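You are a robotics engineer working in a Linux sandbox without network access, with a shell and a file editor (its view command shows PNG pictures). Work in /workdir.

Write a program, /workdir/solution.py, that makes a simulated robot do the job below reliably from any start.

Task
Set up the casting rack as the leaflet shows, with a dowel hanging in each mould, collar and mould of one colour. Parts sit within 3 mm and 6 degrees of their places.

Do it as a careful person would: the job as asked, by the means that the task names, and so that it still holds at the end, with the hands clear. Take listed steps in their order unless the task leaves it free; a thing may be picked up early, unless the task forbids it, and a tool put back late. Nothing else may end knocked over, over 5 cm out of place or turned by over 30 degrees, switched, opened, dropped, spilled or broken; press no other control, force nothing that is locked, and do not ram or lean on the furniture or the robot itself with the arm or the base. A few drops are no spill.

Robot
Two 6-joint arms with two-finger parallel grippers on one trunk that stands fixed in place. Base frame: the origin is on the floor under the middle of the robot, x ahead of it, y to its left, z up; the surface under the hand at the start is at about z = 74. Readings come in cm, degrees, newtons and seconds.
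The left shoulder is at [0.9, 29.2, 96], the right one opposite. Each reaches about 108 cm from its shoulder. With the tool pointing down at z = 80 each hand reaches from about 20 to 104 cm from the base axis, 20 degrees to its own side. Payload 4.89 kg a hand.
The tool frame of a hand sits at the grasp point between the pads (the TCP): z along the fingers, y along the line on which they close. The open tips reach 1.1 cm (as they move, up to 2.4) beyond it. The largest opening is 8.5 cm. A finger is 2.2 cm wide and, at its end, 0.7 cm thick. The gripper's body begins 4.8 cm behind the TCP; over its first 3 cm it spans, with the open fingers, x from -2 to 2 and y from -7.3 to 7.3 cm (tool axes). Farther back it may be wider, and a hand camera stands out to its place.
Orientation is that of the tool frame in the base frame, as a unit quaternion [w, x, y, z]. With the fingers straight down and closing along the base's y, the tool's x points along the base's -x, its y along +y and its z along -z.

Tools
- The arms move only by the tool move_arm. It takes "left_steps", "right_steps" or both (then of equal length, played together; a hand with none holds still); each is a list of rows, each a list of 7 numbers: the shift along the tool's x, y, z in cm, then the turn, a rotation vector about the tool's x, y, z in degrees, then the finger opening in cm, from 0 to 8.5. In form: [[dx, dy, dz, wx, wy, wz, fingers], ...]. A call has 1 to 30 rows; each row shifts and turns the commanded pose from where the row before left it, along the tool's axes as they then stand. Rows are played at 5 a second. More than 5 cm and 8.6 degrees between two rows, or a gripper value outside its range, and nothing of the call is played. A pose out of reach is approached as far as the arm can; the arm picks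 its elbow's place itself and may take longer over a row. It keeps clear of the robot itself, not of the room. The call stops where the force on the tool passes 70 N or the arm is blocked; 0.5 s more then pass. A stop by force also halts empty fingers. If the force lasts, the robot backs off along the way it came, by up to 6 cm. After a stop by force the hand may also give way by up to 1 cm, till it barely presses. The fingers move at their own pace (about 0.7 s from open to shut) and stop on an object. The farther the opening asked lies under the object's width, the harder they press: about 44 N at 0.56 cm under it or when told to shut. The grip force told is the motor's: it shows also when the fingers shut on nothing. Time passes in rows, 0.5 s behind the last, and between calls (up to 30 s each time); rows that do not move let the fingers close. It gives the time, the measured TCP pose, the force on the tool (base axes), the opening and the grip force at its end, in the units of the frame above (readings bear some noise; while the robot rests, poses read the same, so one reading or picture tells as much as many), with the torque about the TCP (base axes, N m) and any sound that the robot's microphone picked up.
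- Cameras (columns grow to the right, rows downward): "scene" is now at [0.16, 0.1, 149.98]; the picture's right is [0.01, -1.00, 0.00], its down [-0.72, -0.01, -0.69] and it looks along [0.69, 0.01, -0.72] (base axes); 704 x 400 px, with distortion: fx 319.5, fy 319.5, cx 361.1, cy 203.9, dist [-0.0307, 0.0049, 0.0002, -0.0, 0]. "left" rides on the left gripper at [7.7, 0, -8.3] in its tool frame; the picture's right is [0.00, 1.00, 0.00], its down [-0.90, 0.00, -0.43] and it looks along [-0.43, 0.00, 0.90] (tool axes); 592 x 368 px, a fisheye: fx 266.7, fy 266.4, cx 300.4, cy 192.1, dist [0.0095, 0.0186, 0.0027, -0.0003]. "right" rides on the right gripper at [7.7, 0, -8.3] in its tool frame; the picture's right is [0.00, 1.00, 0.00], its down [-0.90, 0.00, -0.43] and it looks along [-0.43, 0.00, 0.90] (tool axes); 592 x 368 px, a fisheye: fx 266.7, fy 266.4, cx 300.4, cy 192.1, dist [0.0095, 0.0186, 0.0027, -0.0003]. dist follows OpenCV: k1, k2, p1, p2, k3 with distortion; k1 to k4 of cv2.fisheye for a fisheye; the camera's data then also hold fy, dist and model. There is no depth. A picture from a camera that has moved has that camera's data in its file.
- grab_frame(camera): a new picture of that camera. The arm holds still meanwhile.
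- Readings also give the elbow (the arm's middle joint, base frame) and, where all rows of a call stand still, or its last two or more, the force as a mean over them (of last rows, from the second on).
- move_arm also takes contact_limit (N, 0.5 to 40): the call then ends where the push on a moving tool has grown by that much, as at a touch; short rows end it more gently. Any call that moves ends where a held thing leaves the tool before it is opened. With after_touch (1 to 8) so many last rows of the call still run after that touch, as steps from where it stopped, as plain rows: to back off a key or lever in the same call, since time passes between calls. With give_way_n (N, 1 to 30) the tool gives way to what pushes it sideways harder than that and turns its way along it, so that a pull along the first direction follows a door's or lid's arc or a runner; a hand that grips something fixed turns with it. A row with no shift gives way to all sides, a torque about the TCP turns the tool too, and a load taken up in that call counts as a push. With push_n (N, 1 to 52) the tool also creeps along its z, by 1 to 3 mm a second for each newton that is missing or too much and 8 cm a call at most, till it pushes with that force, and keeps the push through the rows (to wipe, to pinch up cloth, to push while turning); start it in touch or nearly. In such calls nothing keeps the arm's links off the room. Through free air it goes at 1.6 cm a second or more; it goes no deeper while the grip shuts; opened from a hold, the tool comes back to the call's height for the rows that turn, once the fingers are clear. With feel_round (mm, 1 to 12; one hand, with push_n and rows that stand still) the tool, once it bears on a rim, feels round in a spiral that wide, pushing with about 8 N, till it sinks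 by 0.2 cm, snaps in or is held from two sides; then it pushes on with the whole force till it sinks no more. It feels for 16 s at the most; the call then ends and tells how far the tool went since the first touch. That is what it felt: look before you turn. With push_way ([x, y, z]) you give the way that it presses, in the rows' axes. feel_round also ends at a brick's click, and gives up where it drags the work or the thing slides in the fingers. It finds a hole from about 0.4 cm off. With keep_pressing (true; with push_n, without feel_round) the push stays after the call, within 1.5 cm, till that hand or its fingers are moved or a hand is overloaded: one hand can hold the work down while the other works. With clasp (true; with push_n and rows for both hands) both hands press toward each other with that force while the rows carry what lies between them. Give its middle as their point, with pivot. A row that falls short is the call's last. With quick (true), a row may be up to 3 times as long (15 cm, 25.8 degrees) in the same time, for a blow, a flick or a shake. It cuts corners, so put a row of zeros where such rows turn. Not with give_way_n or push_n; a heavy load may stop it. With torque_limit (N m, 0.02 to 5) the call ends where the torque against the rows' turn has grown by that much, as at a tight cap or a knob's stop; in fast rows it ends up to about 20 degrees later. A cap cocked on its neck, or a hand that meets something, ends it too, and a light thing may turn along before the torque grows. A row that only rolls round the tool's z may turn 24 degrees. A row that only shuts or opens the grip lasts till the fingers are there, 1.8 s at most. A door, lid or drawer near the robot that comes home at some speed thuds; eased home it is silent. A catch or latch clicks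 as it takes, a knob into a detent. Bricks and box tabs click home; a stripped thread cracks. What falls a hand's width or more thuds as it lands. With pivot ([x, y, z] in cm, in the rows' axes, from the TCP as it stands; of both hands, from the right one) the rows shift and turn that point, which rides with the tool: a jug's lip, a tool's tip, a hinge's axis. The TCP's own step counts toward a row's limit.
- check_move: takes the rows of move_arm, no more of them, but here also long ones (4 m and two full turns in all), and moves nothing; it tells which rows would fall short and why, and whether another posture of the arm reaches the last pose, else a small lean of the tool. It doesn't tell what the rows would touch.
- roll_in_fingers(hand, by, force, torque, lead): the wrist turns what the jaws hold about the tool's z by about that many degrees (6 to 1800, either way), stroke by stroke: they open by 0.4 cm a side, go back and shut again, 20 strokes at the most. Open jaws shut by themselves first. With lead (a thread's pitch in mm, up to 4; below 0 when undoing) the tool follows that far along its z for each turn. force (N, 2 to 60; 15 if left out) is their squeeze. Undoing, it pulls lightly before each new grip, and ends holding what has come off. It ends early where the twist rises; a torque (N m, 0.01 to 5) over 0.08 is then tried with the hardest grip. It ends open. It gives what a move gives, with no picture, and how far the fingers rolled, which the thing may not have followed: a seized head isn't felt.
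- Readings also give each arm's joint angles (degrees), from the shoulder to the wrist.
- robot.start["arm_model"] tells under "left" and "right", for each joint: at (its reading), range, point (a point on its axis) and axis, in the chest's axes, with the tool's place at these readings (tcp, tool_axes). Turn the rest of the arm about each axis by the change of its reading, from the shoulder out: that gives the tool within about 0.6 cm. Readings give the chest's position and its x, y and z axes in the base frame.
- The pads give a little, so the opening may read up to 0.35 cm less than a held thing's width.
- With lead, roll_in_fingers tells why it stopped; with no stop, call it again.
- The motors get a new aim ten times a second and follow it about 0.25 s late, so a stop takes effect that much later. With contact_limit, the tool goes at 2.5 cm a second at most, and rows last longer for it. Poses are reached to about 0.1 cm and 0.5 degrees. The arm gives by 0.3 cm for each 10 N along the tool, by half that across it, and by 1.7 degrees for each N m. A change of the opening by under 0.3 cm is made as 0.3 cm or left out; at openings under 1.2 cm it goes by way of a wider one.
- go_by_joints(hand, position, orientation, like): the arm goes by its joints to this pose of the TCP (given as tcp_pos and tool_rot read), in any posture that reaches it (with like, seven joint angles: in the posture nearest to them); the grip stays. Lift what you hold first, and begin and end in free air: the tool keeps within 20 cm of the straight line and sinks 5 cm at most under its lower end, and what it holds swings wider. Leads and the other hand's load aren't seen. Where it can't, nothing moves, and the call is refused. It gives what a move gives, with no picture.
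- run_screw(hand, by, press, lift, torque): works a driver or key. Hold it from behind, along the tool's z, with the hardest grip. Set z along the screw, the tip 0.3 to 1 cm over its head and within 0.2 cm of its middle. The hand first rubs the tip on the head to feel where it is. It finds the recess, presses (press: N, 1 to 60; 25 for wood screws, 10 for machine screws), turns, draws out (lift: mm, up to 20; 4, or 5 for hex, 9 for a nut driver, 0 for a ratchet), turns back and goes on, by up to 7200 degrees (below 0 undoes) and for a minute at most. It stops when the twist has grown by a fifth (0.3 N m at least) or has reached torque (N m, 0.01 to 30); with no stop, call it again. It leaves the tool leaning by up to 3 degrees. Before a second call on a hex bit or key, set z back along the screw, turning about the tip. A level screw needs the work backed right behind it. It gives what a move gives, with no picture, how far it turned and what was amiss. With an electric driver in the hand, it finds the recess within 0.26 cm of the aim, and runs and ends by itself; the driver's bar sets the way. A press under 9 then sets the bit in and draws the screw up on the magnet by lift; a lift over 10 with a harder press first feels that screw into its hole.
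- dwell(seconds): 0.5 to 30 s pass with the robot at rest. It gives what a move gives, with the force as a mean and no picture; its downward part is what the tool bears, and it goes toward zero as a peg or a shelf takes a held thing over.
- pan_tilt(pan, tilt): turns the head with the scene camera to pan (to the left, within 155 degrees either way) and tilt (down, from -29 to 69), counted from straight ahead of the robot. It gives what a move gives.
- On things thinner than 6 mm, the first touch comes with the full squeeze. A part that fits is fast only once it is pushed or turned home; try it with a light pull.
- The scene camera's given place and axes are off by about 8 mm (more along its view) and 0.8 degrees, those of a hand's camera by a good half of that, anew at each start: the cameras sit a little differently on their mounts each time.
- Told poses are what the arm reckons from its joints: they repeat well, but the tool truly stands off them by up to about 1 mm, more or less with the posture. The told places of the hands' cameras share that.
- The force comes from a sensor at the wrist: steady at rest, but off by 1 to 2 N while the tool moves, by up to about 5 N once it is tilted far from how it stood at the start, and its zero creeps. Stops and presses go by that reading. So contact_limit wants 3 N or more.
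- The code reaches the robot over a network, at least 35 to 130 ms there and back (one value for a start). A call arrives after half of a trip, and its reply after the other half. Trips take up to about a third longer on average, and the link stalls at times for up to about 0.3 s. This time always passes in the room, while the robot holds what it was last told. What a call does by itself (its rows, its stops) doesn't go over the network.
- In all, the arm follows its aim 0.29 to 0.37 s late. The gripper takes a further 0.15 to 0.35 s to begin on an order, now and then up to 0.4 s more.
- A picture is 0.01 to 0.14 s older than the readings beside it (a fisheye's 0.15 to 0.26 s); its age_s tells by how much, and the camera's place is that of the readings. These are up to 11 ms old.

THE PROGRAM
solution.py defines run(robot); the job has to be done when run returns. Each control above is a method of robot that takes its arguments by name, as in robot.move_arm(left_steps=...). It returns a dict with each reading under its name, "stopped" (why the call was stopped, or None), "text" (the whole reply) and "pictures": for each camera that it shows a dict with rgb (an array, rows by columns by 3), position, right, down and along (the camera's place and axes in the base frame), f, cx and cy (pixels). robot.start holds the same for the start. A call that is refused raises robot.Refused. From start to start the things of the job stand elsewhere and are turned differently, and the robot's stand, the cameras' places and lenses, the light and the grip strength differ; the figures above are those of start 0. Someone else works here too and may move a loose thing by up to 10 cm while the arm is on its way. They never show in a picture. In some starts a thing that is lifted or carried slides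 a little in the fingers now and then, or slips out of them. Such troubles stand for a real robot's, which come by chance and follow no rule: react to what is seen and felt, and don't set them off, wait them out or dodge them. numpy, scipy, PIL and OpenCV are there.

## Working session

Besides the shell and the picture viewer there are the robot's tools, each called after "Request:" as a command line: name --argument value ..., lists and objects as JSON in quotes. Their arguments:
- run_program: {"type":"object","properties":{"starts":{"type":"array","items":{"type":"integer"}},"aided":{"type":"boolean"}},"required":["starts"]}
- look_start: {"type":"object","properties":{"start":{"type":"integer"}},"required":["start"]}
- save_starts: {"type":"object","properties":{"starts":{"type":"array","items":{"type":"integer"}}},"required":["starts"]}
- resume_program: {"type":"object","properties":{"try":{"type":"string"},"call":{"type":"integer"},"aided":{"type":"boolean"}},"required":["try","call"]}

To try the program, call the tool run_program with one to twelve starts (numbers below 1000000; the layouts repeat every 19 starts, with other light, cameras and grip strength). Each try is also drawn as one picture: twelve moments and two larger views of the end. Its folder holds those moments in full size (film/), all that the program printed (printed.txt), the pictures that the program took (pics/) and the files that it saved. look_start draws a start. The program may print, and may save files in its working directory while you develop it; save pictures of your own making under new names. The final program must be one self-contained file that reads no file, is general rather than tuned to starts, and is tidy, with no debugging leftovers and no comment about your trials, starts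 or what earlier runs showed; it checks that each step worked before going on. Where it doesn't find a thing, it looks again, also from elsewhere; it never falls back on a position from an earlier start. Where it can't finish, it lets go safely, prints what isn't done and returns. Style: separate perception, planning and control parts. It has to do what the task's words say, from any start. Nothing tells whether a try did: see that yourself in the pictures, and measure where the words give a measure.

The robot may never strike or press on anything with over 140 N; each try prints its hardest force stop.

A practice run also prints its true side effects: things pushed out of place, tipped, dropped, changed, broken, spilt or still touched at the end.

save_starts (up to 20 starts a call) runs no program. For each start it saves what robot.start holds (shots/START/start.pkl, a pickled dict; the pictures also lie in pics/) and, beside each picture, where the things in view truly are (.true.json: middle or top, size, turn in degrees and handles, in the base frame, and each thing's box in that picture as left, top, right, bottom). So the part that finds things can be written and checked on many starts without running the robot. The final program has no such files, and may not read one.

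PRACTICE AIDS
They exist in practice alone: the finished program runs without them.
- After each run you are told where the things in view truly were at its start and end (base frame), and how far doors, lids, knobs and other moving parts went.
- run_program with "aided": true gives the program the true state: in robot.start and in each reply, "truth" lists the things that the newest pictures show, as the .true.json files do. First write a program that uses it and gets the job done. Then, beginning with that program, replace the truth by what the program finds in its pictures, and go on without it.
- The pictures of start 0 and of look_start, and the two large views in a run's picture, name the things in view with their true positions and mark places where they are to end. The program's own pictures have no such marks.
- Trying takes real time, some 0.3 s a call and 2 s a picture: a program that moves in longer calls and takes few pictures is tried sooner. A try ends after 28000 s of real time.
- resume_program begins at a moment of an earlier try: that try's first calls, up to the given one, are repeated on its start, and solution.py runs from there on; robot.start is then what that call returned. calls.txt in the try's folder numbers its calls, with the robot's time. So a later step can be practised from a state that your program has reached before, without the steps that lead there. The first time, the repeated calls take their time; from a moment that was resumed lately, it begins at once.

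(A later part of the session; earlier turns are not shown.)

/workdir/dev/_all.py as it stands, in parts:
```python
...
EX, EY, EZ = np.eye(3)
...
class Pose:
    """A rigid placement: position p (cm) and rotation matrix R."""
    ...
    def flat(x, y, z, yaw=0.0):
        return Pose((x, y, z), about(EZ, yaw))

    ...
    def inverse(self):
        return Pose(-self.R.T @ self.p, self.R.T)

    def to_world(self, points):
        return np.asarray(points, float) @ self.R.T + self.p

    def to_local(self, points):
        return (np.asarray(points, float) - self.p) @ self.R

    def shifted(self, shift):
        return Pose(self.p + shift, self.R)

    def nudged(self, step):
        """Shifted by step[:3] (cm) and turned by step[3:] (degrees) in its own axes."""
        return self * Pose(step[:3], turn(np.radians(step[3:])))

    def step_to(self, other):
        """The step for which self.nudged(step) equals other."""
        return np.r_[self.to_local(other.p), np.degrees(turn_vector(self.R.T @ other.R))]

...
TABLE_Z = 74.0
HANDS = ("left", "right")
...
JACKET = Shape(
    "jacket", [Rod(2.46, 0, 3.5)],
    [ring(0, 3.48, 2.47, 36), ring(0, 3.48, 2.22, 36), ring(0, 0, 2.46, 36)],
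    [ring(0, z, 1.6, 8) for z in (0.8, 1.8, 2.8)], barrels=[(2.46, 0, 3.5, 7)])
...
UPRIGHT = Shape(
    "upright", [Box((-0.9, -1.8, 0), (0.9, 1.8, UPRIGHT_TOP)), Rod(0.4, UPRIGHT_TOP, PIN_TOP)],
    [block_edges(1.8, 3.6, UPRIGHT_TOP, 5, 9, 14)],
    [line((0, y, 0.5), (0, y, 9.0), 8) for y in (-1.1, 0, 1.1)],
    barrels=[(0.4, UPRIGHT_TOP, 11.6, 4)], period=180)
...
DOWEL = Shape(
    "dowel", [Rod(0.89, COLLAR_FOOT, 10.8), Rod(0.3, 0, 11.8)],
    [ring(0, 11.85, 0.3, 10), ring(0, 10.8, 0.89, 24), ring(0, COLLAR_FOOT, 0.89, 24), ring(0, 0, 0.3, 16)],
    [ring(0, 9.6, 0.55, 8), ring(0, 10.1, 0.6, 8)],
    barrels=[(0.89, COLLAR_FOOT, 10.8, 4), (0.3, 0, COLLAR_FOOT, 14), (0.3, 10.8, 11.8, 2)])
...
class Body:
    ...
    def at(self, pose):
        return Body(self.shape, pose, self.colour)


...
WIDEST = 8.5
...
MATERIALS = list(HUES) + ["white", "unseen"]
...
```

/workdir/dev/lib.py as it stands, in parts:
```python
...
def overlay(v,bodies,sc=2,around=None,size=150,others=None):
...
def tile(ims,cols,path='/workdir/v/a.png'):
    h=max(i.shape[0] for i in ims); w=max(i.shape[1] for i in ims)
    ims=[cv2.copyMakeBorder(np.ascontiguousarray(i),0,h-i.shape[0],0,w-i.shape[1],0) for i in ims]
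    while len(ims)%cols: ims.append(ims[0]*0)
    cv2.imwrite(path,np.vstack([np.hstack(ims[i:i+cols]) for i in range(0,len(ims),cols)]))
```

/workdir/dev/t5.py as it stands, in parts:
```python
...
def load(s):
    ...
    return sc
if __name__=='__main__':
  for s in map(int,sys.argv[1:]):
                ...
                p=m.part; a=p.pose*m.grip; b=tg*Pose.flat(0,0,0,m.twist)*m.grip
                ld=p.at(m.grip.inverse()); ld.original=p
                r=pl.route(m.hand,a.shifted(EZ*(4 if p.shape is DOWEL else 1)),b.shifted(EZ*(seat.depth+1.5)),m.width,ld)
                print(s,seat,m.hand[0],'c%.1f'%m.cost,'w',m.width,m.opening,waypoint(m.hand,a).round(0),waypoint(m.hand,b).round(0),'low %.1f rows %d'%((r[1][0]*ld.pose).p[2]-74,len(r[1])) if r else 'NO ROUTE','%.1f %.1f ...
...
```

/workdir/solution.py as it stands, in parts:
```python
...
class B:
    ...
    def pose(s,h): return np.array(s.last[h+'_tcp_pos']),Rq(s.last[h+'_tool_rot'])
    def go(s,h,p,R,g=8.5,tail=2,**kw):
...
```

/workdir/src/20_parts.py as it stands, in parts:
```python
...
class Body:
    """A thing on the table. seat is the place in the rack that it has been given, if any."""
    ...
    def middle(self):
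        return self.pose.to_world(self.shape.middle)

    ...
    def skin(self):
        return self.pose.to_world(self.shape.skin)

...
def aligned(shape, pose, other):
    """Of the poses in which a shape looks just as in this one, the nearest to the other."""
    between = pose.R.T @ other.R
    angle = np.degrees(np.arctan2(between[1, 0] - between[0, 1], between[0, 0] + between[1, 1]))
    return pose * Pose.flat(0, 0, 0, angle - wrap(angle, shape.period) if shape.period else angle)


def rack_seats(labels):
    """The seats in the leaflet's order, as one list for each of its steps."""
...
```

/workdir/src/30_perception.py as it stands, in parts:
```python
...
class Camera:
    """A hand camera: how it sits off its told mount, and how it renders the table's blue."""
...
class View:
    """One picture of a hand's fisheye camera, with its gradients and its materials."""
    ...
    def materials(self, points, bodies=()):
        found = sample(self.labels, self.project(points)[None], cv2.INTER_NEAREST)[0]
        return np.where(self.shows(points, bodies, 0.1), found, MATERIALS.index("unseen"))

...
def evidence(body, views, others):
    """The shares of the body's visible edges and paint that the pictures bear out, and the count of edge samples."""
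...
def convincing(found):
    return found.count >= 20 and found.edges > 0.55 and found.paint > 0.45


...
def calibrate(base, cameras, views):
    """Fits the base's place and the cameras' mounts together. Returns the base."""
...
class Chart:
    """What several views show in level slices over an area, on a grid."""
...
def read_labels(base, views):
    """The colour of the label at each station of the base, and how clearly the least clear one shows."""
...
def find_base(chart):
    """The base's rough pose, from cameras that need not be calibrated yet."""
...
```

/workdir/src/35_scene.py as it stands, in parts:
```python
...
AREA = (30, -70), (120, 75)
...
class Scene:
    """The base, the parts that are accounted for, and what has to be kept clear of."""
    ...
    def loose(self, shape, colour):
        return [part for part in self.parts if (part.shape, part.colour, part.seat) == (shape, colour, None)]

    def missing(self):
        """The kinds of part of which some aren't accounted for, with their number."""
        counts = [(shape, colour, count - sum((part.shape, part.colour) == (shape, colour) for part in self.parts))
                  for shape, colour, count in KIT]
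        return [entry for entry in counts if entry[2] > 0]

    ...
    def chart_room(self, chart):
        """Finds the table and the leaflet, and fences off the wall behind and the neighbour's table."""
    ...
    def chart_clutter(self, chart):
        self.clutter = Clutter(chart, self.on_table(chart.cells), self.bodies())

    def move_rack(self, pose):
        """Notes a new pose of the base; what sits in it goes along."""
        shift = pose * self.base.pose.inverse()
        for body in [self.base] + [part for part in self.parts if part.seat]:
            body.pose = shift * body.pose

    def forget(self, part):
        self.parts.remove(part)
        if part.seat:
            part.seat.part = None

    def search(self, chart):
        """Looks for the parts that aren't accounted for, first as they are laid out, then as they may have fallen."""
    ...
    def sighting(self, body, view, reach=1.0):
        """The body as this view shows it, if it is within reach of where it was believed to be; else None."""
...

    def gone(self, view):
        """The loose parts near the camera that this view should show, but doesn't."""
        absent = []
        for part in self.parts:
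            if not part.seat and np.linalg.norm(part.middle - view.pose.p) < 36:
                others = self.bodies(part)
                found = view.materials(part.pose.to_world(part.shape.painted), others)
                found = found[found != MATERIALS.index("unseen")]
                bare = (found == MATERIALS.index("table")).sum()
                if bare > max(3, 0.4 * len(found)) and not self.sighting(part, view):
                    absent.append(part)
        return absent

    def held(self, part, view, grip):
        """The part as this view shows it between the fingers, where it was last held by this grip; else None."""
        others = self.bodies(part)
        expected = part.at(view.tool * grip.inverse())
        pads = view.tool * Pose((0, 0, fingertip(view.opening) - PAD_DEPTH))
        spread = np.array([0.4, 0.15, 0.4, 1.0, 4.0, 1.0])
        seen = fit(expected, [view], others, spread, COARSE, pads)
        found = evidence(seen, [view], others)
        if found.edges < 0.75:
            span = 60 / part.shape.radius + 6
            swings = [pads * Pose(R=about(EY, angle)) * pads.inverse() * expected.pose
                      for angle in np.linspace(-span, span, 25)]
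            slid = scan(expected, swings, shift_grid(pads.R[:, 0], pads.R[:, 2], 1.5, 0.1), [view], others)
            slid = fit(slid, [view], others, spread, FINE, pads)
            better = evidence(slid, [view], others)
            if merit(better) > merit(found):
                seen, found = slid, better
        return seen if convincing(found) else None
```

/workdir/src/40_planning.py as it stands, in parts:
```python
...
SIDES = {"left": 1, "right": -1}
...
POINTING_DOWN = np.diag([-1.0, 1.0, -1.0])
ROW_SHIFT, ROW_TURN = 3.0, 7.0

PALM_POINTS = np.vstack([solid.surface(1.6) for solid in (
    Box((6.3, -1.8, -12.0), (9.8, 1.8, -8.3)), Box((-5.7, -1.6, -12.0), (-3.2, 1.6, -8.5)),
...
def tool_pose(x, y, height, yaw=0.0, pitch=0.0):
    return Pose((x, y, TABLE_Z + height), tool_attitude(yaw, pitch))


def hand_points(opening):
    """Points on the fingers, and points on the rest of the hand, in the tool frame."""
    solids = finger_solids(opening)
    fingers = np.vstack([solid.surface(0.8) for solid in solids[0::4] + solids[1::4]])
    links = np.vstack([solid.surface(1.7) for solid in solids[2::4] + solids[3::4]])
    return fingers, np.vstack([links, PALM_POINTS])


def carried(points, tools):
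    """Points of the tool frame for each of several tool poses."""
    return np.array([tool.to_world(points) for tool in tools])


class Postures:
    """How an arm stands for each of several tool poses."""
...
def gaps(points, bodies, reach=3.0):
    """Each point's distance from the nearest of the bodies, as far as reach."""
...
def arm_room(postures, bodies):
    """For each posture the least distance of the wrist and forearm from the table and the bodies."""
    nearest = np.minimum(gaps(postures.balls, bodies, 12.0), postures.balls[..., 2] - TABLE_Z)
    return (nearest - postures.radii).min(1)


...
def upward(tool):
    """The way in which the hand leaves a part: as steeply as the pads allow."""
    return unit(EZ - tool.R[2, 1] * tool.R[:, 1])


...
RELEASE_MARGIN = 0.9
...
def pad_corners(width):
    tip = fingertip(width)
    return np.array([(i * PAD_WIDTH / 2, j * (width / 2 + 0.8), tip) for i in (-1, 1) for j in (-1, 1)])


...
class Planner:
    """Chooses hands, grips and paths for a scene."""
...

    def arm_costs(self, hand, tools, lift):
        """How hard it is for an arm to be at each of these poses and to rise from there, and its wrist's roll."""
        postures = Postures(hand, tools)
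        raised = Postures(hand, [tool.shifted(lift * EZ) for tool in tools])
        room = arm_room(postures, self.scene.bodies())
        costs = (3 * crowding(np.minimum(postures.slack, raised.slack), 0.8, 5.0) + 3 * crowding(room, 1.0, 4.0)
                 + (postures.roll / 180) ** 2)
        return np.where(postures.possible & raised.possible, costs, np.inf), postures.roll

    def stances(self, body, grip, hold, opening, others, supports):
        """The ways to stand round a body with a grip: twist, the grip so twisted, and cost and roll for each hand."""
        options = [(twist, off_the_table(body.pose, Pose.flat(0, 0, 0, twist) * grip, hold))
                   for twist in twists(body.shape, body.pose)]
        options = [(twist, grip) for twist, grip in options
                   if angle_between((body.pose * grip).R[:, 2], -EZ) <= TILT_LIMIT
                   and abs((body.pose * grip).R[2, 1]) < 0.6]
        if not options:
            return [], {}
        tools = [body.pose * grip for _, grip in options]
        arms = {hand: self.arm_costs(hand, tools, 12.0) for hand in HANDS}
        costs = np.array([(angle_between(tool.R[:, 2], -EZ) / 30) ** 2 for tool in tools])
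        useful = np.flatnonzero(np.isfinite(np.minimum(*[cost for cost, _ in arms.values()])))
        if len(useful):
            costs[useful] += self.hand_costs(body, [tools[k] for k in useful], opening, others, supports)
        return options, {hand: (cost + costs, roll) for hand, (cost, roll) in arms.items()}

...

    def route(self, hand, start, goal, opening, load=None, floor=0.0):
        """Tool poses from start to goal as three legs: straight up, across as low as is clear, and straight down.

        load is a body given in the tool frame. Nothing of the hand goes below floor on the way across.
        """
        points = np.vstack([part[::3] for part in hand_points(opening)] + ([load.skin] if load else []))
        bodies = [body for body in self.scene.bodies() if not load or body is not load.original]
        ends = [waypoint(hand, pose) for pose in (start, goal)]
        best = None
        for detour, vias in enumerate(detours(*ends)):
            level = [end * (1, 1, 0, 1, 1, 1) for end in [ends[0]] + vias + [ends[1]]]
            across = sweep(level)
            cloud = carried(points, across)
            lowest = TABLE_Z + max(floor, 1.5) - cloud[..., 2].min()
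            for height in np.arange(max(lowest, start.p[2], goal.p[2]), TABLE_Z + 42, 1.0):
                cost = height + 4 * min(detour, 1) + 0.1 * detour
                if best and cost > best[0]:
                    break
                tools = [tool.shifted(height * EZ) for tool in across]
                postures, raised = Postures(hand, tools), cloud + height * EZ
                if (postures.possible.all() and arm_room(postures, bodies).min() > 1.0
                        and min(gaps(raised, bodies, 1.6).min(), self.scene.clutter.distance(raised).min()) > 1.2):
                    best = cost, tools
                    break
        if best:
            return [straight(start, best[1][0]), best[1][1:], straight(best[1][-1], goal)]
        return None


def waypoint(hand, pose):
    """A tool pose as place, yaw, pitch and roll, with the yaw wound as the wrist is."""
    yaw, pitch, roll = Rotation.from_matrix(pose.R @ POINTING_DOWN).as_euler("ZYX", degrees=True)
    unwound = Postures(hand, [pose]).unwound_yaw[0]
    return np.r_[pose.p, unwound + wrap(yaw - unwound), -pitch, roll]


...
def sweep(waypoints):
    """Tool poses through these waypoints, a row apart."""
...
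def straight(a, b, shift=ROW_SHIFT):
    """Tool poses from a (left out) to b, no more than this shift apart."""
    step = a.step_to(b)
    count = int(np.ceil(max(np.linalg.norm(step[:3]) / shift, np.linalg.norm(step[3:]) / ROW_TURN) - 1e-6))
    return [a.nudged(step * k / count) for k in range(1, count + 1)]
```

```bash
cd /workdir; python3 - <<'E'
s=open('src/40_planning.py').read()
s=s.replace('''opening, load=None, floor=0.0):''','''opening, floor=0.0, part=None, grip=None):''')
s=s.replace('''        load is a body given in the tool frame. Nothing of the hand goes below floor on the way across.
''','''        On the way across, nothing of the hand, nor of the part that it holds by this grip, goes below floor.
''')
s=s.replace('''        points = np.vstack([part[::3] for part in hand_points(opening)] + ([load.skin] if load else []))
        bodies = [body for body in self.scene.bodies() if not load or body is not load.original]
''','''        points = np.vstack([points[::3] for points in hand_points(opening)]
                           + ([grip.to_local(part.shape.skin)] if part else []))
        bodies = self.scene.bodies(part)
''')
s=s.replace("self.arm_costs(hand, tools, 12.0)","self.arm_costs(hand, tools)").replace("def arm_costs(self, hand, tools, lift):","def arm_costs(self, hand, tools):").replace("tool.shifted(lift * EZ) for tool in tools","tool.shifted(TRAVEL_HEIGHT * EZ) for tool in tools")
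s=s.replace("ROW_SHIFT, ROW_TURN = 3.0, 7.0\n","ROW_SHIFT, ROW_TURN = 3.0, 7.0\nTRAVEL_HEIGHT = 13.5\n")
open('src/40_planning.py','w').write(s)
s=open('dev/t5.py').read()
s=s.replace("ld=p.at(m.grip.inverse()); ld.original=p","ld=p.at(m.grip.inverse())").replace("m.width,ld)","m.width,0,p,m.grip)")
open('dev/t5.py','w').write(s)
E
cat > src/50_control.py <<'E'
# ---------------------------------------------------------------------------
# Control: one arm
# ---------------------------------------------------------------------------

MOST_ROWS = 30
TOUCH = 5.0
GENTLE_ROW, GUARDED_ROW = 0.12, 0.5
SQUEEZE = 0.7


class Setback(Exception):
    """A step didn't go as planned; the job looks again and goes on."""


class Slip(Setback):
    """The held part has left the fingers."""


class Arm:
    """Moves one hand and takes its pictures. aim is the pose that the hand was last told to take."""

    def __init__(self, robot, hand):
        self.robot, self.hand = robot, hand
        self.camera = Camera()
        self.note(robot.start)
        self.aim, self.asked = self.pose, min(self.opening, WIDEST)
        self.load_width = None

    def note(self, reply):
        w, x, y, z = reply[self.hand + "_tool_rot"]
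        self.pose = Pose(reply[self.hand + "_tcp_pos"], Rotation.from_quat([x, y, z, w]).as_matrix())
        self.opening = reply[self.hand + "_grip_width"]
        self.force = np.array(reply[self.hand + "_force"])

    def follow(self, poses, touch=None):
        """Plays the poses as rows, with touch ending at a push of that size. Returns whether it went all the way."""
        for first in range(0, len(poses), MOST_ROWS):
            chunk = poses[first:first + MOST_ROWS]
            rows = [a.step_to(b).tolist() + [float(self.asked)] for a, b in zip([self.aim] + chunk, chunk)]
            reply = self.robot.move_arm(**{self.hand + "_steps": rows}, **({"contact_limit": touch} if touch else {}))
            self.note(reply)
            arrived = not reply["stopped"] and np.linalg.norm(self.pose.p - chunk[-1].p) < 1.0
            if not arrived: log("   stop", self.hand, reply["stopped"], self.force, (self.pose.p - chunk[-1].p).round(2))  # dev
            self.aim = chunk[-1] if arrived else self.pose
            if self.load_width and self.opening < self.load_width - SQUEEZE + 0.12:
                self.load_width = None
                raise Slip("it slipped out of the fingers")
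            if not arrived:
                return False
        return True

    def move(self, poses, touch=None):
        if not self.follow(poses, touch):
            raise Setback(f"the {self.hand} arm was stopped on its way")

    def rise(self, height):
        self.follow(straight(self.aim, self.aim.shifted(height * upward(self.aim))))

    def open(self, opening):
        self.load_width = None
        if abs(opening - self.asked) > 0.05:
            self.asked = min(opening, WIDEST)
            self.follow([self.aim] * 2)

    def close_on(self, width):
        """Grips a part of this width. Returns whether the fingers hold such a one."""
        self.asked = width - SQUEEZE
        self.follow([self.aim] * 3)
        log("   grip", width, self.opening, self.force)  # dev
        if -0.5 < self.opening - width < 0.3:
            self.load_width = width
        return bool(self.load_width)

    def look(self):
        self.follow([self.aim] * 2)
        picture = self.robot.grab_frame(camera=self.hand)["pictures"][self.hand]
        view = View(picture, self.camera, self.opening)
        self.aim = view.tool
        return view
E
cat > src/60_job.py <<'E'
# ---------------------------------------------------------------------------
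# Control: the job
# ---------------------------------------------------------------------------

ATTEMPTS = 8
PLACE_TOLERANCE = 0.3
NUDGES = 0.15 * np.array([(0, 0, 0), (0, 0, 0), (1, 0, 0), (-1, 0, 0), (0, 1, 0), (0, -1, 0)])


class GiveUp(Exception):
    """The job can't be finished."""


class Job:
    def __init__(self, robot):
        self.arms = {hand: Arm(robot, hand) for hand in HANDS}
        self.scene = self.planner = None
        self.steps = []

    def do(self):
        self.survey()
        for seats in self.steps:
            self.fill(seats)
        self.withdraw()

    # -- Getting about -------------------------------------------------------

    def fly(self, arm, goal):
        """Moves an empty hand directly between poses high over the table."""
        while not Postures(arm.hand, [goal]).slack[0] > 2:
            goal = goal.shifted(-EX)
        arm.move(sweep([waypoint(arm.hand, arm.aim), waypoint(arm.hand, goal)]))

    def travel(self, arm, goal, part=None, grip=None):
        legs = self.planner.route(arm.hand, arm.aim, goal, arm.opening, 0.0 if part else TRAVEL_HEIGHT, part, grip)
        if not legs:
            raise Setback("there is no clear way")
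        up, across, down = legs
        arm.move(up)
        arm.move(across)
        arm.move(down, 2 * TOUCH if part else None)

    def park(self, arm):
        goal = tool_pose(52, 48 * SIDES[arm.hand], 30)
        if np.linalg.norm(arm.aim.p - goal.p) > 3:
            self.travel(arm, goal) if self.planner else self.fly(arm, goal)

    def call(self, hand):
        """The arm of this hand, with the other one out of its way."""
        self.park(self.arms[HANDS[hand == HANDS[0]]])
        return self.arms[hand]

    def withdraw(self):
        for arm in self.arms.values():
            self.park(arm)

    # -- Looking -------------------------------------------------------------

    def survey(self):
        """Finds the base, calibrates the cameras on it, and finds everything else."""
        views, base = [], None
        for x, y, height in ((58, 32, 34), (52, 18, 38), (62, 42, 38)):
            for hand, arm in self.arms.items():
                self.fly(arm, tool_pose(x, y * SIDES[hand], height))
                views.append(arm.look())
            base = find_base(Chart(views, *AREA))
            if base:
                break
        else:
            raise GiveUp("the base wasn't found")
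        x, y, _ = base.pose.p
        for hand, side in SIDES.items():
            arm = self.call(hand)
            for dx, dy, height, yaw in ((-8, 33 * side, 22, 0), (12, 33 * side, 24, 0), (-2, 8 * side + 5, 18, 80),
                                        (-3, 8 * side, 23, 0), (-2, 8 * side - 5, 18, -80)):
                self.fly(arm, tool_pose(x + dx, y + dy, height, yaw))
                views.append(arm.look())
        base = calibrate(base, [arm.camera for arm in self.arms.values()], views)
        labels, clarity = read_labels(base, views)
        chart = Chart(views, *AREA)
        scene = Scene(base)
        if not convincing(evidence(base, views, ())) or clarity < 0.4 or not scene.chart_room(chart):
            raise GiveUp("the base and its surroundings weren't made out")
        scene.search(chart)
        scene.chart_clutter(chart)
        self.scene, self.planner, self.steps = scene, Planner(scene), rack_seats(labels)
        log("survey", base.pose.p.round(2), round(base.pose.yaw, 2), labels, [str(Body(a, None, c)) for a, c, _ in scene.missing()])  # dev

    def look_around(self, point, spread):
        """Pictures of a point's surroundings from three sides."""
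        hand = HANDS[int(point[1] < 0)]
        views = []
        for dx, dy, height, yaw in ((-4, spread, 20, -35), (-6 - spread / 2, 0, 22, 0), (-4, -spread, 20, 35)):
            goal = self.planner.viewpoint(hand, tool_pose(point[0] + dx, point[1] + dy, height, yaw))
            if goal:
                arm = self.call(hand)
                self.travel(arm, goal)
                views.append(arm.look())
        return views

    def find_missing(self, point):
        """Looks for the parts that aren't accounted for, first round a point and then over the whole table."""
        table, (_, half_width) = self.scene.table
        stops = [(point, 9)] + [(table.to_world((x, y * half_width, 0)), 13) for x in (-8, 12) for y in (-0.6, 0, 0.6)]
        for place, spread in stops:
            if not self.scene.missing():
                break
            views = self.look_around(place, spread)
            if views:
                for part in self.scene.gone(views):
                    self.scene.forget(part)
                self.scene.search(Chart(views, *AREA))
        log("  find", [(str(p), p.middle.round(1), round(p.pose.tilt)) for p in self.scene.parts[-1:]], [str(Body(a, None, c)) for a, c, _ in self.scene.missing()])  # dev

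    def confirm(self, arm, part, reach):
        """Looks at a part that is to be picked up, and at its neighbours."""
        view = arm.look()
        seen = self.scene.sighting(part, view, reach)
        absent = [other for other in self.scene.gone([view]) if other is not part] + [part] * (not seen)
        for other in absent:
            self.scene.forget(other)
        if absent:
            raise Setback(f"the {absent[-1]} isn't where it was")
        shift = np.linalg.norm(seen.middle - part.middle)
        log("   seen", (seen.middle - part.middle).round(2), ev(seen, view, self.scene.bodies(part)))  # dev
        part.pose = seen.pose
        if shift > 0.7:
            raise Setback(f"the {part} has shifted")
        return view

    def sight_rack(self, view, seat):
        """Notes where this view shows the base and what is to carry a seat's part."""
        base = self.scene.sighting(self.scene.base, view, 0.5)
        log("   rack", base and (base.pose.p - self.scene.base.pose.p).round(2), base and round(base.pose.yaw - self.scene.base.pose.yaw, 2), ev(base, view, self.scene.bodies(self.scene.base)))  # dev
        if base:
            self.scene.move_rack(base.pose)
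        for support in seat.supports:
            seen = self.scene.sighting(support.part, view, 0.3)
            log("   support", seen and (seen.pose.p - support.part.pose.p).round(2), ev(seen, view, self.scene.bodies(support.part)))  # dev
            if seen:
                support.part.pose = seen.pose

    # -- Handling ------------------------------------------------------------

    def fill(self, seats):
        """Fills the seats of one of the leaflet's steps."""
        for _ in range(ATTEMPTS * len(seats)):
            empty = [seat for seat in seats if not seat.part]
            if not empty:
                return
            arm = None
            try:
                seat, transfer = self.choose(empty)
                arm = self.call(transfer.hand)
                log(seat, arm.hand, round(transfer.cost, 1), transfer.width, waypoint(arm.hand, transfer.part.pose * transfer.grip).round(0))  # dev
                grip = self.take(arm, transfer)
                self.put(arm, transfer, grip, seat)
                self.verify(arm, transfer.part, seat)
            except Setback as setback:
                print(f"Looking again: {setback}.")
                if arm:
                    self.recover(arm, transfer.part, setback)
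        raise GiveUp("too many attempts failed")

    def choose(self, seats):
        """The seat and the transfer to go on with: the hardest seat first, with the part that suits it best."""
        shape = seats[0].shape
        if not any(self.scene.loose(seat.shape, seat.colour) for seat in seats):
            self.find_missing(self.scene.base.middle)
        for seat in seats[::-1] if shape in (JACKET, UPRIGHT) else seats:
            target, supports = seat.target(self.scene.base), [support.part for support in seat.supports]
            transfers = [self.planner.transfer(part, target, supports) for part in self.scene.loose(shape, seat.colour)]
            if any(transfers):
                return seat, min(filter(None, transfers), key=lambda transfer: transfer.cost)
        raise GiveUp(f"no {seats[0]} was found in reach")

    def take(self, arm, transfer):
        """Picks a part up and draws it clear. Returns the tool's pose in the part's frame."""
        part = transfer.part
        tool = part.pose * transfer.grip
        tips = tool.to_world(pad_corners(transfer.width))[:, 2].min()
        arm.open(transfer.opening)
        self.travel(arm, tool.shifted((max(TABLE_Z + TRAVEL_HEIGHT, part.skin[:, 2].max() + 2) - tips) * upward(tool)))
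        self.confirm(arm, part, 1.2)
        tool = part.pose * transfer.grip
        near = tool.shifted(0.8 * upward(tool))
        over = tool.shifted(np.dot(arm.aim.p - tool.p, upward(tool)) * upward(tool))
        arm.move(straight(arm.aim, over) + straight(over, near, GUARDED_ROW) + straight(near, tool, GENTLE_ROW), TOUCH)
        view = self.confirm(arm, part, 0.6)
        tool = part.pose * transfer.grip
        if np.linalg.norm(tool.p - view.tool.p) > 0.08:
            arm.follow(straight(arm.aim, Pose(tool.p, arm.aim.R), GENTLE_ROW), TOUCH)
        if not arm.close_on(transfer.width):
            self.scene.forget(part)
            raise Setback(f"the {part} wasn't gripped")
        grip = part.pose.inverse() * arm.aim
        grip = grip.nudged(np.r_[0, grip.to_local(part.middle * 0 + (0, 0, grip.p[2]))[1], 0, 0, 0, 0])
        draw = 3.6 if part.shape is DOWEL and part.standing else 1.0
        arm.move(straight(arm.aim, arm.aim.shifted(draw * upward(arm.aim)), GUARDED_ROW), 3 * TOUCH)
        return grip

    def put(self, arm, transfer, grip, seat):
        """Carries the held part to its seat, lowers it in by sight and touch, and lets go."""
        part = transfer.part
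        target = seat.target(self.scene.base) * Pose.flat(0, 0, 0, transfer.twist)
        self.travel(arm, (target * grip).shifted((seat.depth + 1.5) * EZ), part, grip)
        for nudge in NUDGES:
            grip, goal = self.line_up(arm, part, grip, seat, nudge)
            if self.lower(arm, goal, seat.depth, transfer.shortfall):
                break
            arm.move(straight(arm.aim, goal.shifted((seat.depth + 0.6) * EZ), GUARDED_ROW))
        else:
            raise Setback(f"the {part} didn't go in")
        part.pose = aligned(part.shape, seat.target(self.scene.base), part.pose)
        arm.open(transfer.width + RELEASE_MARGIN)

    def line_up(self, arm, part, grip, seat, nudge):
        """Brings the held part just over its seat. Returns the grip as seen, and the tool's pose at the seat."""
        for _ in range(4):
            view = arm.look()
            seen = self.scene.held(part, view, grip)
            if not seen:
                raise Setback(f"the {part} doesn't show between the fingers")
            log("   held", grip.inverse().step_to(view.tool.inverse() * seen.pose).round(2), ev(seen, view, self.scene.bodies(part)))  # dev
            part.pose, grip = seen.pose, seen.pose.inverse() * view.tool
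            self.sight_rack(view, seat)
            target = aligned(part.shape, seat.target(self.scene.base), part.pose).shifted(nudge)
            over = target.shifted((seat.depth + 0.45) * EZ)
            errors = over.to_world(part.shape.skin) - part.skin
            log("   error", np.abs(errors).max(0).round(2))  # dev
            if np.abs(errors[:, :2]).max() > 0.04 or np.abs(errors[:, 2]).max() > 0.2:
                arm.move(straight(arm.aim, over * grip, GUARDED_ROW), TOUCH)
            if np.abs(errors[:, :2]).max() < 0.15 and np.abs(errors[:, 2]).max() < 0.4:
                break
        return grip, target * grip

    def lower(self, arm, goal, depth, shortfall):
        """Lowers the held part until it bears. Returns whether it went all the way."""
        height, poses = arm.aim.p[2] - goal.p[2], [arm.aim]
        for end, row in ((depth - 0.5, GENTLE_ROW), (min(0.5, depth - 0.5), GUARDED_ROW), (-0.4, GENTLE_ROW)):
            poses += straight(poses[-1], arm.aim.shifted((max(end, shortfall - 0.4) - height) * EZ), row)
        arm.follow(poses[1:], TOUCH)
        gap = arm.pose.p[2] - goal.p[2]
        log("   lowered", round(gap, 2), arm.force)  # dev
        return gap < 0.35 + shortfall

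    def verify(self, arm, part, seat):
        """Leaves a part, and checks that it sits in its seat."""
        tips = arm.aim.to_world(pad_corners(arm.opening))[:, 2].min()
        arm.move(straight(arm.aim, arm.aim.shifted((part.skin[:, 2].max() + 2.5 - tips) * EZ), 1.0))
        view = arm.look()
        self.sight_rack(view, seat)
        seen = self.scene.sighting(part, view, 0.5)
        off = seen and np.linalg.norm((seen.pose.p - (self.scene.base.pose * seat.place).p)[:2])
        log("   verify", seen and (seen.pose.p - seat.target(self.scene.base).p).round(2), off and round(off, 2), ev(seen, view, self.scene.bodies(part)))  # dev
        if not seen or off > 0.45:
            self.scene.forget(part)
            raise Setback(f"the {part} doesn't sit in its place")
        part.pose, part.seat, seat.part = seen.pose, seat, part

    def recover(self, arm, part, setback):
        """Gets the hand free and clear after a setback, and finds what has gone astray."""
        if arm.load_width:
            raise GiveUp(str(setback))
        if isinstance(setback, Slip):
            self.scene.forget(part)
        arm.open(max(arm.opening + 1.5, 4.0))
        point = arm.aim.p
        arm.rise(max(0.0, TABLE_Z + TRAVEL_HEIGHT + 2.5 - point[2]))
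        self.find_missing(point)


def run(robot):
    job = Job(robot)
    try:
        job.do()
    except (GiveUp, Setback) as reason:
        print(f"Stopped: {reason}.")
E
python3 - <<'E'
s=open('/workdir/src/35_scene.py').read()
a=s.index("    def gone(self"); b=s.index("    def held(self")
s=s[:a]+'''    def gone(self, views):
        """The loose parts whose place these views show bare."""
        absent = []
        for part in self.parts:
            near = [view for view in views if np.linalg.norm(part.middle - view.pose.p) < 36]
            if near and not part.seat:
                painted, others = part.pose.to_world(part.shape.painted), self.bodies(part)
                found = np.concatenate([view.materials(painted, others) for view in near])
                bare = (found == MATERIALS.index("table")).sum()
                if bare > max(3, 0.4 * (found != MATERIALS.index("unseen")).sum()):
                    if not any(self.sighting(part, view) for view in near):
                        absent.append(part)
        return absent

'''+s[b:]
open('/workdir/src/35_scene.py','w').write(s)
s=open('/workdir/src/40_planning.py').read()
s=s.replace('''    def route(self''','''    def viewpoint(self, hand, wish):
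        """A pose near the wished one, drawn toward the robot as far as reach and room demand, or None."""
        tools = [wish.shifted(-back * EX) for back in range(0, 30, 2)]
        postures, bodies = Postures(hand, tools), self.scene.bodies()
        room = np.minimum(gaps(carried(np.vstack(hand_points(WIDEST)), tools), bodies).min(1), arm_room(postures, bodies))
        return next(itertools.compress(tools, postures.possible & (postures.slack > 2) & (room > 2)), None)

    def route(self''')
open('/workdir/src/40_planning.py','w').write(s)
E
cat > dev/hook.py <<'E'


# ---- development hook ----
import pickle as _pickle, time as _time, traceback as _traceback
_CALLS = []


def log(*a):
    print(f"[{len(_CALLS)}]", *a)


def ev(body, view, others):
    if not body:
        return None
    e = evidence(body, [view], others)
    return f"e{e.edges:.2f} p{e.paint:.2f} n{e.count}"


class _Recorder:
    def __init__(self, robot):
        self._robot, self.start, self.Refused = robot, robot.start, robot.Refused

    def __getattr__(self, name):
        def call(**kw):
            reply = getattr(self._robot, name)(**kw)
            kept = dict(reply)
            kept["pictures"] = {c: {k: v for k, v in p.items() if k != "rgb"} for c, p in reply.get("pictures", {}).items()}
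            _CALLS.append((name, kw, kept))
            return reply
        return call


_run = run


def run(robot):
    t = _time.time()
    try:
        _run(_Recorder(robot))
    except Exception:
        print(_traceback.format_exc())
    finally:
        _pickle.dump(({k: v for k, v in robot.start.items() if k != "pictures"}, _CALLS), open("calls.pkl", "wb"))
        print("real time", round(_time.time() - t), "cpu", round(_time.process_time()), "calls", len(_CALLS))
E
cat > build.py <<'E'
import glob,sys
dev='--dev' in sys.argv
parts=[open(f).read().rstrip('\n')+'\n' for f in sorted(glob.glob('/workdir/src/*.py'))]
src='\n\n'.join(parts)
if dev: src+=open('/workdir/dev/hook.py').read()
else: src=''.join(l for l in src.splitlines(True) if not l.rstrip().endswith('# dev'))
open('/workdir/solution.py','w').write(src)
compile(src,'solution.py','exec'); print(len(src.splitlines()),'lines')
E
cat >> dev/lib.py <<'E'
def log(*a): print(f"[{getattr(sys.modules['lib'],'NCALL',0)}]",*a)
def ev(body, view, others):
    if not body: return None
    e = evidence(body, [view], others); return f"e{e.edges:.2f} p{e.paint:.2f} n{e.count}"
class End(BaseException): pass
class Replay:
    """feeds a recorded try to the present code, up to call `until`"""
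    class Refused(Exception): pass
    def __init__(s,d,until=10**9):
        s.d=d; s.start,s.calls=pickle.load(open(d+'/calls.pkl','rb')); s.n=0; s.until=until
    def picture(s,n):
        r=s.calls[n-1][2]; c=list(r['pictures'])[0]
        return c,dict(r['pictures'][c],rgb=cv2.imread(f'{s.d}/pics/{n:03d}_{c}.png')[...,::-1].copy())
    def _next(s,name):
        if s.n>=min(s.until,len(s.calls)): raise End()
        nm,kw,r=s.calls[s.n]
        if nm!=name: print('replay diverged at',s.n+1,name,nm); raise End()
        s.n+=1; sys.modules['lib'].NCALL=s.n
        if nm=='grab_frame': c,p=s.picture(s.n); r=dict(r,pictures={c:p})
        return r
    def move_arm(s,**kw): return s._next('move_arm')
    def grab_frame(s,**kw): return s._next('grab_frame')
E
python3 build.py --dev
```

```text
1674 lines
```

Request:
run_program --starts '[0]' --aided true

```text
start 0: the program ran to its end; ended at 140 s after 79 calls; force stops 0; side effects: cr jacket2 is still touched; picture: runs/006_start0/film.png
truly, at the start (base frame, cm): casting rack base middle [75.8, -8.8, 75.1], turned -89.0 degrees; round spirit level middle [69.4, -34.6, 74.9], turned 159.0 degrees; mould jacket middle [71.7, 20.9, 75.7], turned 26.0 degrees; silicone mould middle [79.3, -38.8, 76.4], turned -175.0 degrees; collared dowel middle [94.2, -37.8, 80.4], turned 77.0 degrees; mould jacket middle [62.6, 33.1, 75.7], turned -4.0 degrees; silicone mould middle [65.4, -27.7, 76.4], turned -34.0 degrees; collared dowel middle [93.5, -41.7, 80.4], turned 77.0 degrees; mould jacket middle [58.7, 14.6, 75.7], turned 39.0 degrees; silicone mould middle [69.9, -43.9, 76.4], turned 109.0 degrees; collared dowel middle [96.2, -29.5, 80.4], turned 77.0 degrees; mould jacket middle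 [62.9, 23.3, 75.7], turned 38.0 degrees; silicone mould middle [57.8, -11.9, 76.4], turned 102.0 degrees; collared dowel middle [95.0, -33.5, 80.4], turned 77.0 degrees; rack upright middle [83.4, 16.0, 80.0], turned -98.0 degrees; rack upright middle [75.5, 14.7, 80.0], turned -77.0 degrees
truly, at the end (base frame, cm): casting rack base middle [75.8, -8.8, 75.1], turned -89.0 degrees; round spirit level middle [76.3, -26.7, 76.5], turned 173.0 degrees; mould jacket middle [71.7, 20.9, 75.7], turned 26.0 degrees; silicone mould middle [79.3, -38.8, 76.4], turned -175.0 degrees; collared dowel middle [94.2, -37.8, 80.4], turned 77.0 degrees; mould jacket middle [62.6, 33.1, 75.7], turned -4.0 degrees; silicone mould middle [65.4, -27.7, 76.4], turned -34.0 degrees; collared dowel middle [93.5, -41.7, 80.4], turned 77.0 degrees; mould jacket middle [76.0, -16.7, 79.4], turned 9.0 degrees; silicone mould middle [69.9, -43.9, 76.4], turned 109.0 degrees; collared dowel middle [96.2, -29.5, 80.4], turned 77.0 degrees; mould jacket middle [62.9, 23.3, 75.7], turned 38.0 degrees; silicone mould middle [57.8, -11.9, 76.4], turned 102.0 degrees; collared dowel middle [95.0, -33.5, 80.4], turned 77.0 degrees; rack upright middle [83.4, 16.0, 80.0], turned -98.0 degrees; rack upright middle [75.5, 14.7, 80.0], turned -77.0 degrees
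[38] survey [75.8  -8.78 74.  ] -88.84 ['purple', 'yellow', 'pink', 'teal'] []
[38] spirit level right 0.1 2.76 [ 69. -35.  77. -45.  -0.   0.]
[43]    seen [ 0.03 -0.02  0.  ] e0.56 p0.96 n72
[47]    seen [ 0.02 -0.02  0.  ] e0.71 p0.96 n72
[49]    grip 2.76 2.81 [-0.4  0.5  1. ]
[54]    held [-0.03  0.06  0.07 -0.29 -0.44  0.  ] e0.65 p0.96 n59
[54]    rack [ 0.05 -0.05  0.  ] -0.0 e0.98 p0.98 n141
[54]    error [0.09 0.03 1.09]
[57]    held [-0.02  0.   -0.   -0.13  0.2  -0.  ] e0.77 p0.96 n58
[57]    rack [0.04 0.   0.  ] 0.01 e0.95 p0.98 n133
[57]    error [0.02 0.02 0.09]
[58]    stop right stopped in row 14 (right hand): the force on the tool changed by as much as was asked; the commanded pose now lies on the row's line, as far along as the tool got [0.  0.2 1.3] [0.05 0.06 0.57]
[58]    lowered 0.17 [0.  0.2 1.3]
[62]    rack [-0.03 -0.    0.  ] -0.02 e0.98 p0.98 n162
[62]    verify [ 0.11 -0.04  0.  ] 0.12 e0.80 p0.96 n52
[62] jacket right 0.0 4.92 [59. 15. 78. 30. -0.  0.]
[67]    seen [ 0.   -0.12  0.  ] e0.81 p0.98 n102
[71]    seen [0.04 0.01 0.  ] e0.67 p0.94 n102
[73]    grip 4.92 4.99 [0.  0.5 1.3]
Looking again: the jacket doesn't show between the fingers.
Stopped: the jacket doesn't show between the fingers.
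real time 197 cpu 20 calls 79
```

```bash
cd /workdir; cat > dev/r.py <<'E'
# replay a try up to a call; shows overlays of the evidence() calls made on the listed pictures
from lib import *
import lib
def replay(d,until,show=(),quiet=True):
    R=Replay(d,until); seen={}
    ev0=lib.evidence; V0=lib.View
    class V(V0):
        def __init__(s,*a): V0.__init__(s,*a); s.n=R.n; views[R.n]=s if (R.n in show or not show) else None
    views={}
    lib.View=V
    def evs(body,vs,others):
        e=ev0(body,vs,others)
        if len(vs)==1 and vs[0].n in show: seen.setdefault(vs[0].n,[]).append((body.at(body.pose),[o.at(o.pose) for o in others],e))
        return e
    lib.evidence=evs
    if quiet: lib.log=lambda *a:None
    job=Job(R)
    try: job.do()
    except (End,GiveUp,Setback) as e: print('end',R.n,repr(e))
    lib.evidence=ev0; lib.View=V0
    return job,views,seen
if __name__=='__main__':
    d=sys.argv[1]; show=[int(x) for x in sys.argv[2:]]
    job,views,seen=replay(d,max(show),show); ims=[]
    for n in show:
        bs={}
        for b,o,e in seen.get(n,[]):
            print(n,b,np.round(e,2),b.pose.p.round(2),round(b.pose.tilt,1)); bs.setdefault((b.shape,b.colour),(b,o))
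        v=views[n]; im=overlay(v,[],sc=1.25)
        for b,o in bs.values():
            x=overlay(v,[b],sc=1.25,others=o); m=(x!=overlay(v,[],sc=1.25)).any(-1); im[m]=x[m]
        ims.append(im)
    tile(ims,2)
E
rm -f v/a.png; tail -45 runs/006_start0/calls.txt | awk '{printf "%s:%s%s ", $1,$2,substr($4,1,1)}'; python3 dev/r.py runs/006_start0 43 54 71 79
```

```text
35:53.4g 36:56.9m 37:58.0m 38:58.2g 39:77.3m 40:79.4m 41:80.4m 42:81.6m 43:81.7g 44:88.6m 45:89.7m 46:90.9m 47:91.0g 48:92.1m 49:94.7m 50:95.9m 51:96.9m 52:98.4m 53:99.6m 54:99.8g 55:101.4m 56:102.5m 57:102.7g 58:106.2m 59:107.8m 60:109.3m 61:110.5m 62:110.6g 63:112.7m 64:114.1m 65:118.1m 66:119.2m 67:119.4g 68:126.2m 69:127.2m 70:128.4m 71:128.5g 72:129.5m 73:132.0m 74:133.1m 75:134.3m 76:137.7m 77:138.8m 78:140.0m 79:140.2g [ WARN:0@0.331] global loadsave.cpp:275 findDecoder imread_('runs/006_start0/pics/006_right.png'): can't open/read file: check file path/integrity
Traceback (most recent call last):
  File "/workdir/dev/r.py", line 24, in <module>
    job,views,seen=replay(d,max(show),show); ims=[]
                   ~~~~~~^^^^^^^^^^^^^^^^^^
  File "/workdir/dev/r.py", line 18, in replay
    try: job.do()
         ~~~~~~^^
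  File "/workdir/dev/_all.py", line 1373, in do
    self.survey()
    ~~~~~~~~~~~^^
  File "/workdir/dev/_all.py", line 1417, in survey
    views.append(arm.look())
                 ~~~~~~~~^^
  File "/workdir/dev/_all.py", line 1347, in look
    picture = self.robot.grab_frame(camera=self.hand)["pictures"][self.hand]
              ~~~~~~~~~~~~~~~~~~~~~^^^^^^^^^^^^^^^^^^
  File "/workdir/dev/lib.py", line 45, in grab_frame
    def grab_frame(s,**kw): return s._next('grab_frame')
                                   ~~~~~~~^^^^^^^^^^^^^^
  File "/workdir/dev/lib.py", line 42, in _next
    if nm=='grab_frame': c,p=s.picture(s.n); r=dict(r,pictures={c:p})
                             ~~~~~~~~~^^^^^
  File "/workdir/dev/lib.py", line 36, in picture
    return c,dict(r['pictures'][c],rgb=cv2.imread(f'{s.d}/pics/{n:03d}_{c}.png')[...,::-1].copy())
                                       ~~~~~~~~~~~~~~~~~~~~~~~~~~~~~~~~~~~~~~~~~^^^^^^^^^^
TypeError: 'NoneType' object is not subscriptable
```

View /workdir/v/a.png

```text
The path /workdir/v/a.png does not exist. Please provide a valid path.
```

```bash
cd /workdir; ls -la --time-style=full-iso runs/006_start0/pics/*.png | awk '{print $7,$9}' | cut -c1-12,19-; wc -l src/*.py
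```

```text
00:00:00.000 runs/006_start0/pics/000_left.png
00:00:00.000 runs/006_start0/pics/000_right.png
00:00:00.000 runs/006_start0/pics/000_scene.png
00:00:00.000 runs/006_start0/pics/003_left.png
00:00:00.000 runs/006_start0/pics/007_right.png
00:00:00.000 runs/006_start0/pics/012_left.png
00:00:00.000 runs/006_start0/pics/015_left.png
00:00:00.000 runs/006_start0/pics/019_left.png
00:00:00.000 runs/006_start0/pics/023_left.png
00:00:00.000 runs/006_start0/pics/027_left.png
00:00:00.000 runs/006_start0/pics/032_right.png
00:00:00.000 runs/006_start0/pics/036_right.png
00:00:00.000 runs/006_start0/pics/040_right.png
00:00:00.000 runs/006_start0/pics/043_right.png
00:00:00.000 runs/006_start0/pics/047_right.png
00:00:00.000 runs/006_start0/pics/053_right.png
00:00:00.000 runs/006_start0/pics/058_right.png
00:00:00.000 runs/006_start0/pics/066_right.png
00:00:00.000 runs/006_start0/pics/070_right.png
00:00:00.000 runs/006_start0/pics/076_right.png
00:00:00.000 runs/006_start0/pics/083_right.png
00:00:00.000 runs/006_start0/pics/088_right.png
00:00:00.000 runs/006_start0/pics/097_right.png
   13 src/00_head.py
  162 src/10_geometry.py
  192 src/20_parts.py
  424 src/30_perception.py
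  165 src/35_scene.py
  303 src/40_planning.py
   79 src/50_control.py
  278 src/60_job.py
 1616 total
```

```bash
cd /workdir; python3 - <<'E'
s=open('dev/lib.py').read()
s=s.replace("""        return c,dict(r['pictures'][c],rgb=cv2.imread(f'{s.d}/pics/{n:03d}_{c}.png')[...,::-1].copy())""","""        fs=sorted([f for f in glob.glob(s.d+'/pics/*.png') if '/000_' not in f],key=lambda f:int(os.path.basename(f).split('_')[0]))
        k=sum(x[0]=='grab_frame' for x in s.calls[:n-1])
        return c,dict(r['pictures'][c],rgb=cv2.imread(fs[k])[...,::-1].copy())""")
open('dev/lib.py','w').write(s)
s=open('dev/hook.py').read()
s=s.replace("            reply = getattr(self._robot, name)(**kw)\n            kept = dict(reply)","            t = _time.time()\n            reply = getattr(self._robot, name)(**kw)\n            kept = dict(reply, real=_time.time() - t)")
open('dev/hook.py','w').write(s)
E
python3 dev/r.py runs/006_start0 43 54 71 79
```

```text
Looking again: the jacket doesn't show between the fingers.
end 79 GiveUp("the jacket doesn't show between the fingers")
43 spirit level [ 0.56  0.96 72.  ] [ 69.37 -34.63  74.  ] 0.0
43 spirit level [ 0.56  0.96 72.  ] [ 69.37 -34.63  74.  ] 0.0
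54 spirit level [ 0.65  0.96 59.  ] [ 76.15 -26.79  77.72] 0.6
54 spirit level [ 0.64  0.96 58.  ] [ 76.15 -26.79  77.72] 0.5
54 spirit level [ 0.65  0.96 59.  ] [ 76.15 -26.79  77.72] 0.6
54 base [  0.98   0.98 141.  ] [75.85 -8.83 74.  ] 0.0
54 base [  0.98   0.98 141.  ] [75.85 -8.83 74.  ] 0.0
71 jacket [  0.67   0.94 102.  ] [58.7  14.54 74.  ] 0.0
71 jacket [  0.67   0.94 102.  ] [58.7  14.54 74.  ] 0.0
79 jacket [ 0.69  0.1  96.  ] [ 75.94 -16.74  77.62] 0.4
79 jacket [ 0.69  0.1  96.  ] [ 75.95 -16.74  77.62] 0.3
```

View /workdir/v/a.png

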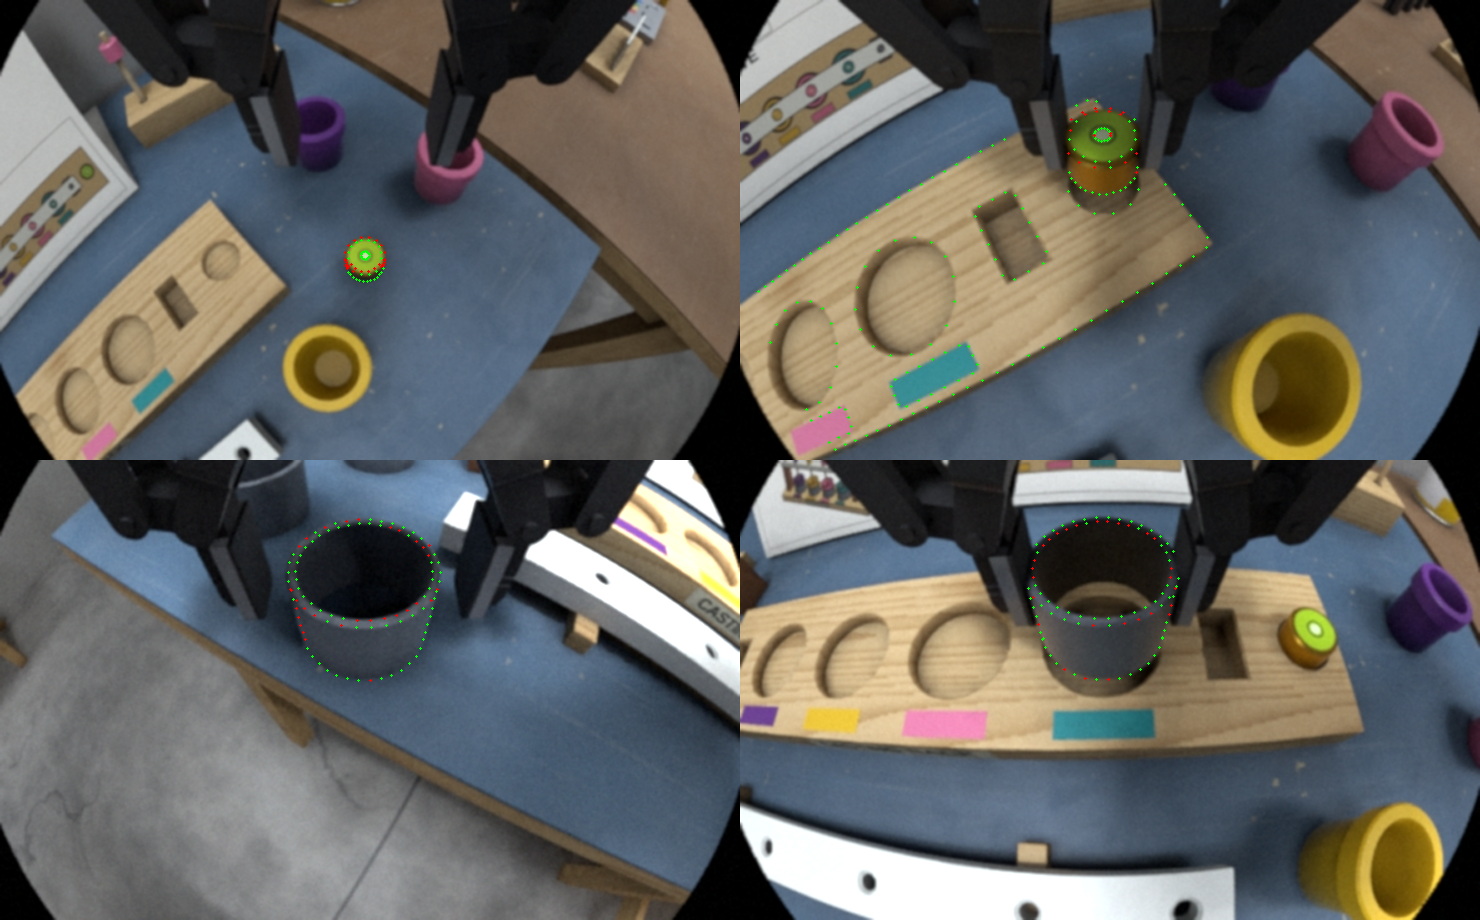

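```bash
cd /workdir; cat > dev/z.py <<'E'
from r import *
d=sys.argv[1]; spec=[x.split(':') for x in sys.argv[2:]]; show=[int(x[0]) for x in spec]
job,views,seen=replay(d,max(show),show); ims=[]; ims2=[]
for n,name,size in spec:
    n=int(n); size=float(size); b,o,e=[x for x in seen[n] if name in x[0].shape.name][-1]; v=views[n]
    v.image=255*(v.image.clip(0)/255)**.7
    ims.append(overlay(v,[],sc=360/size,around=b.middle,size=size)); ims2.append(overlay(v,[b],sc=360/size,around=b.middle,size=size,others=o))
tile(ims+ims2,len(ims))
E
rm v/a.png; python3 dev/z.py runs/006_start0 43:level:60 57:level:100 62:level:80 79:jacket:160
```

```text
Looking again: the jacket doesn't show between the fingers.
end 79 GiveUp("the jacket doesn't show between the fingers")
```

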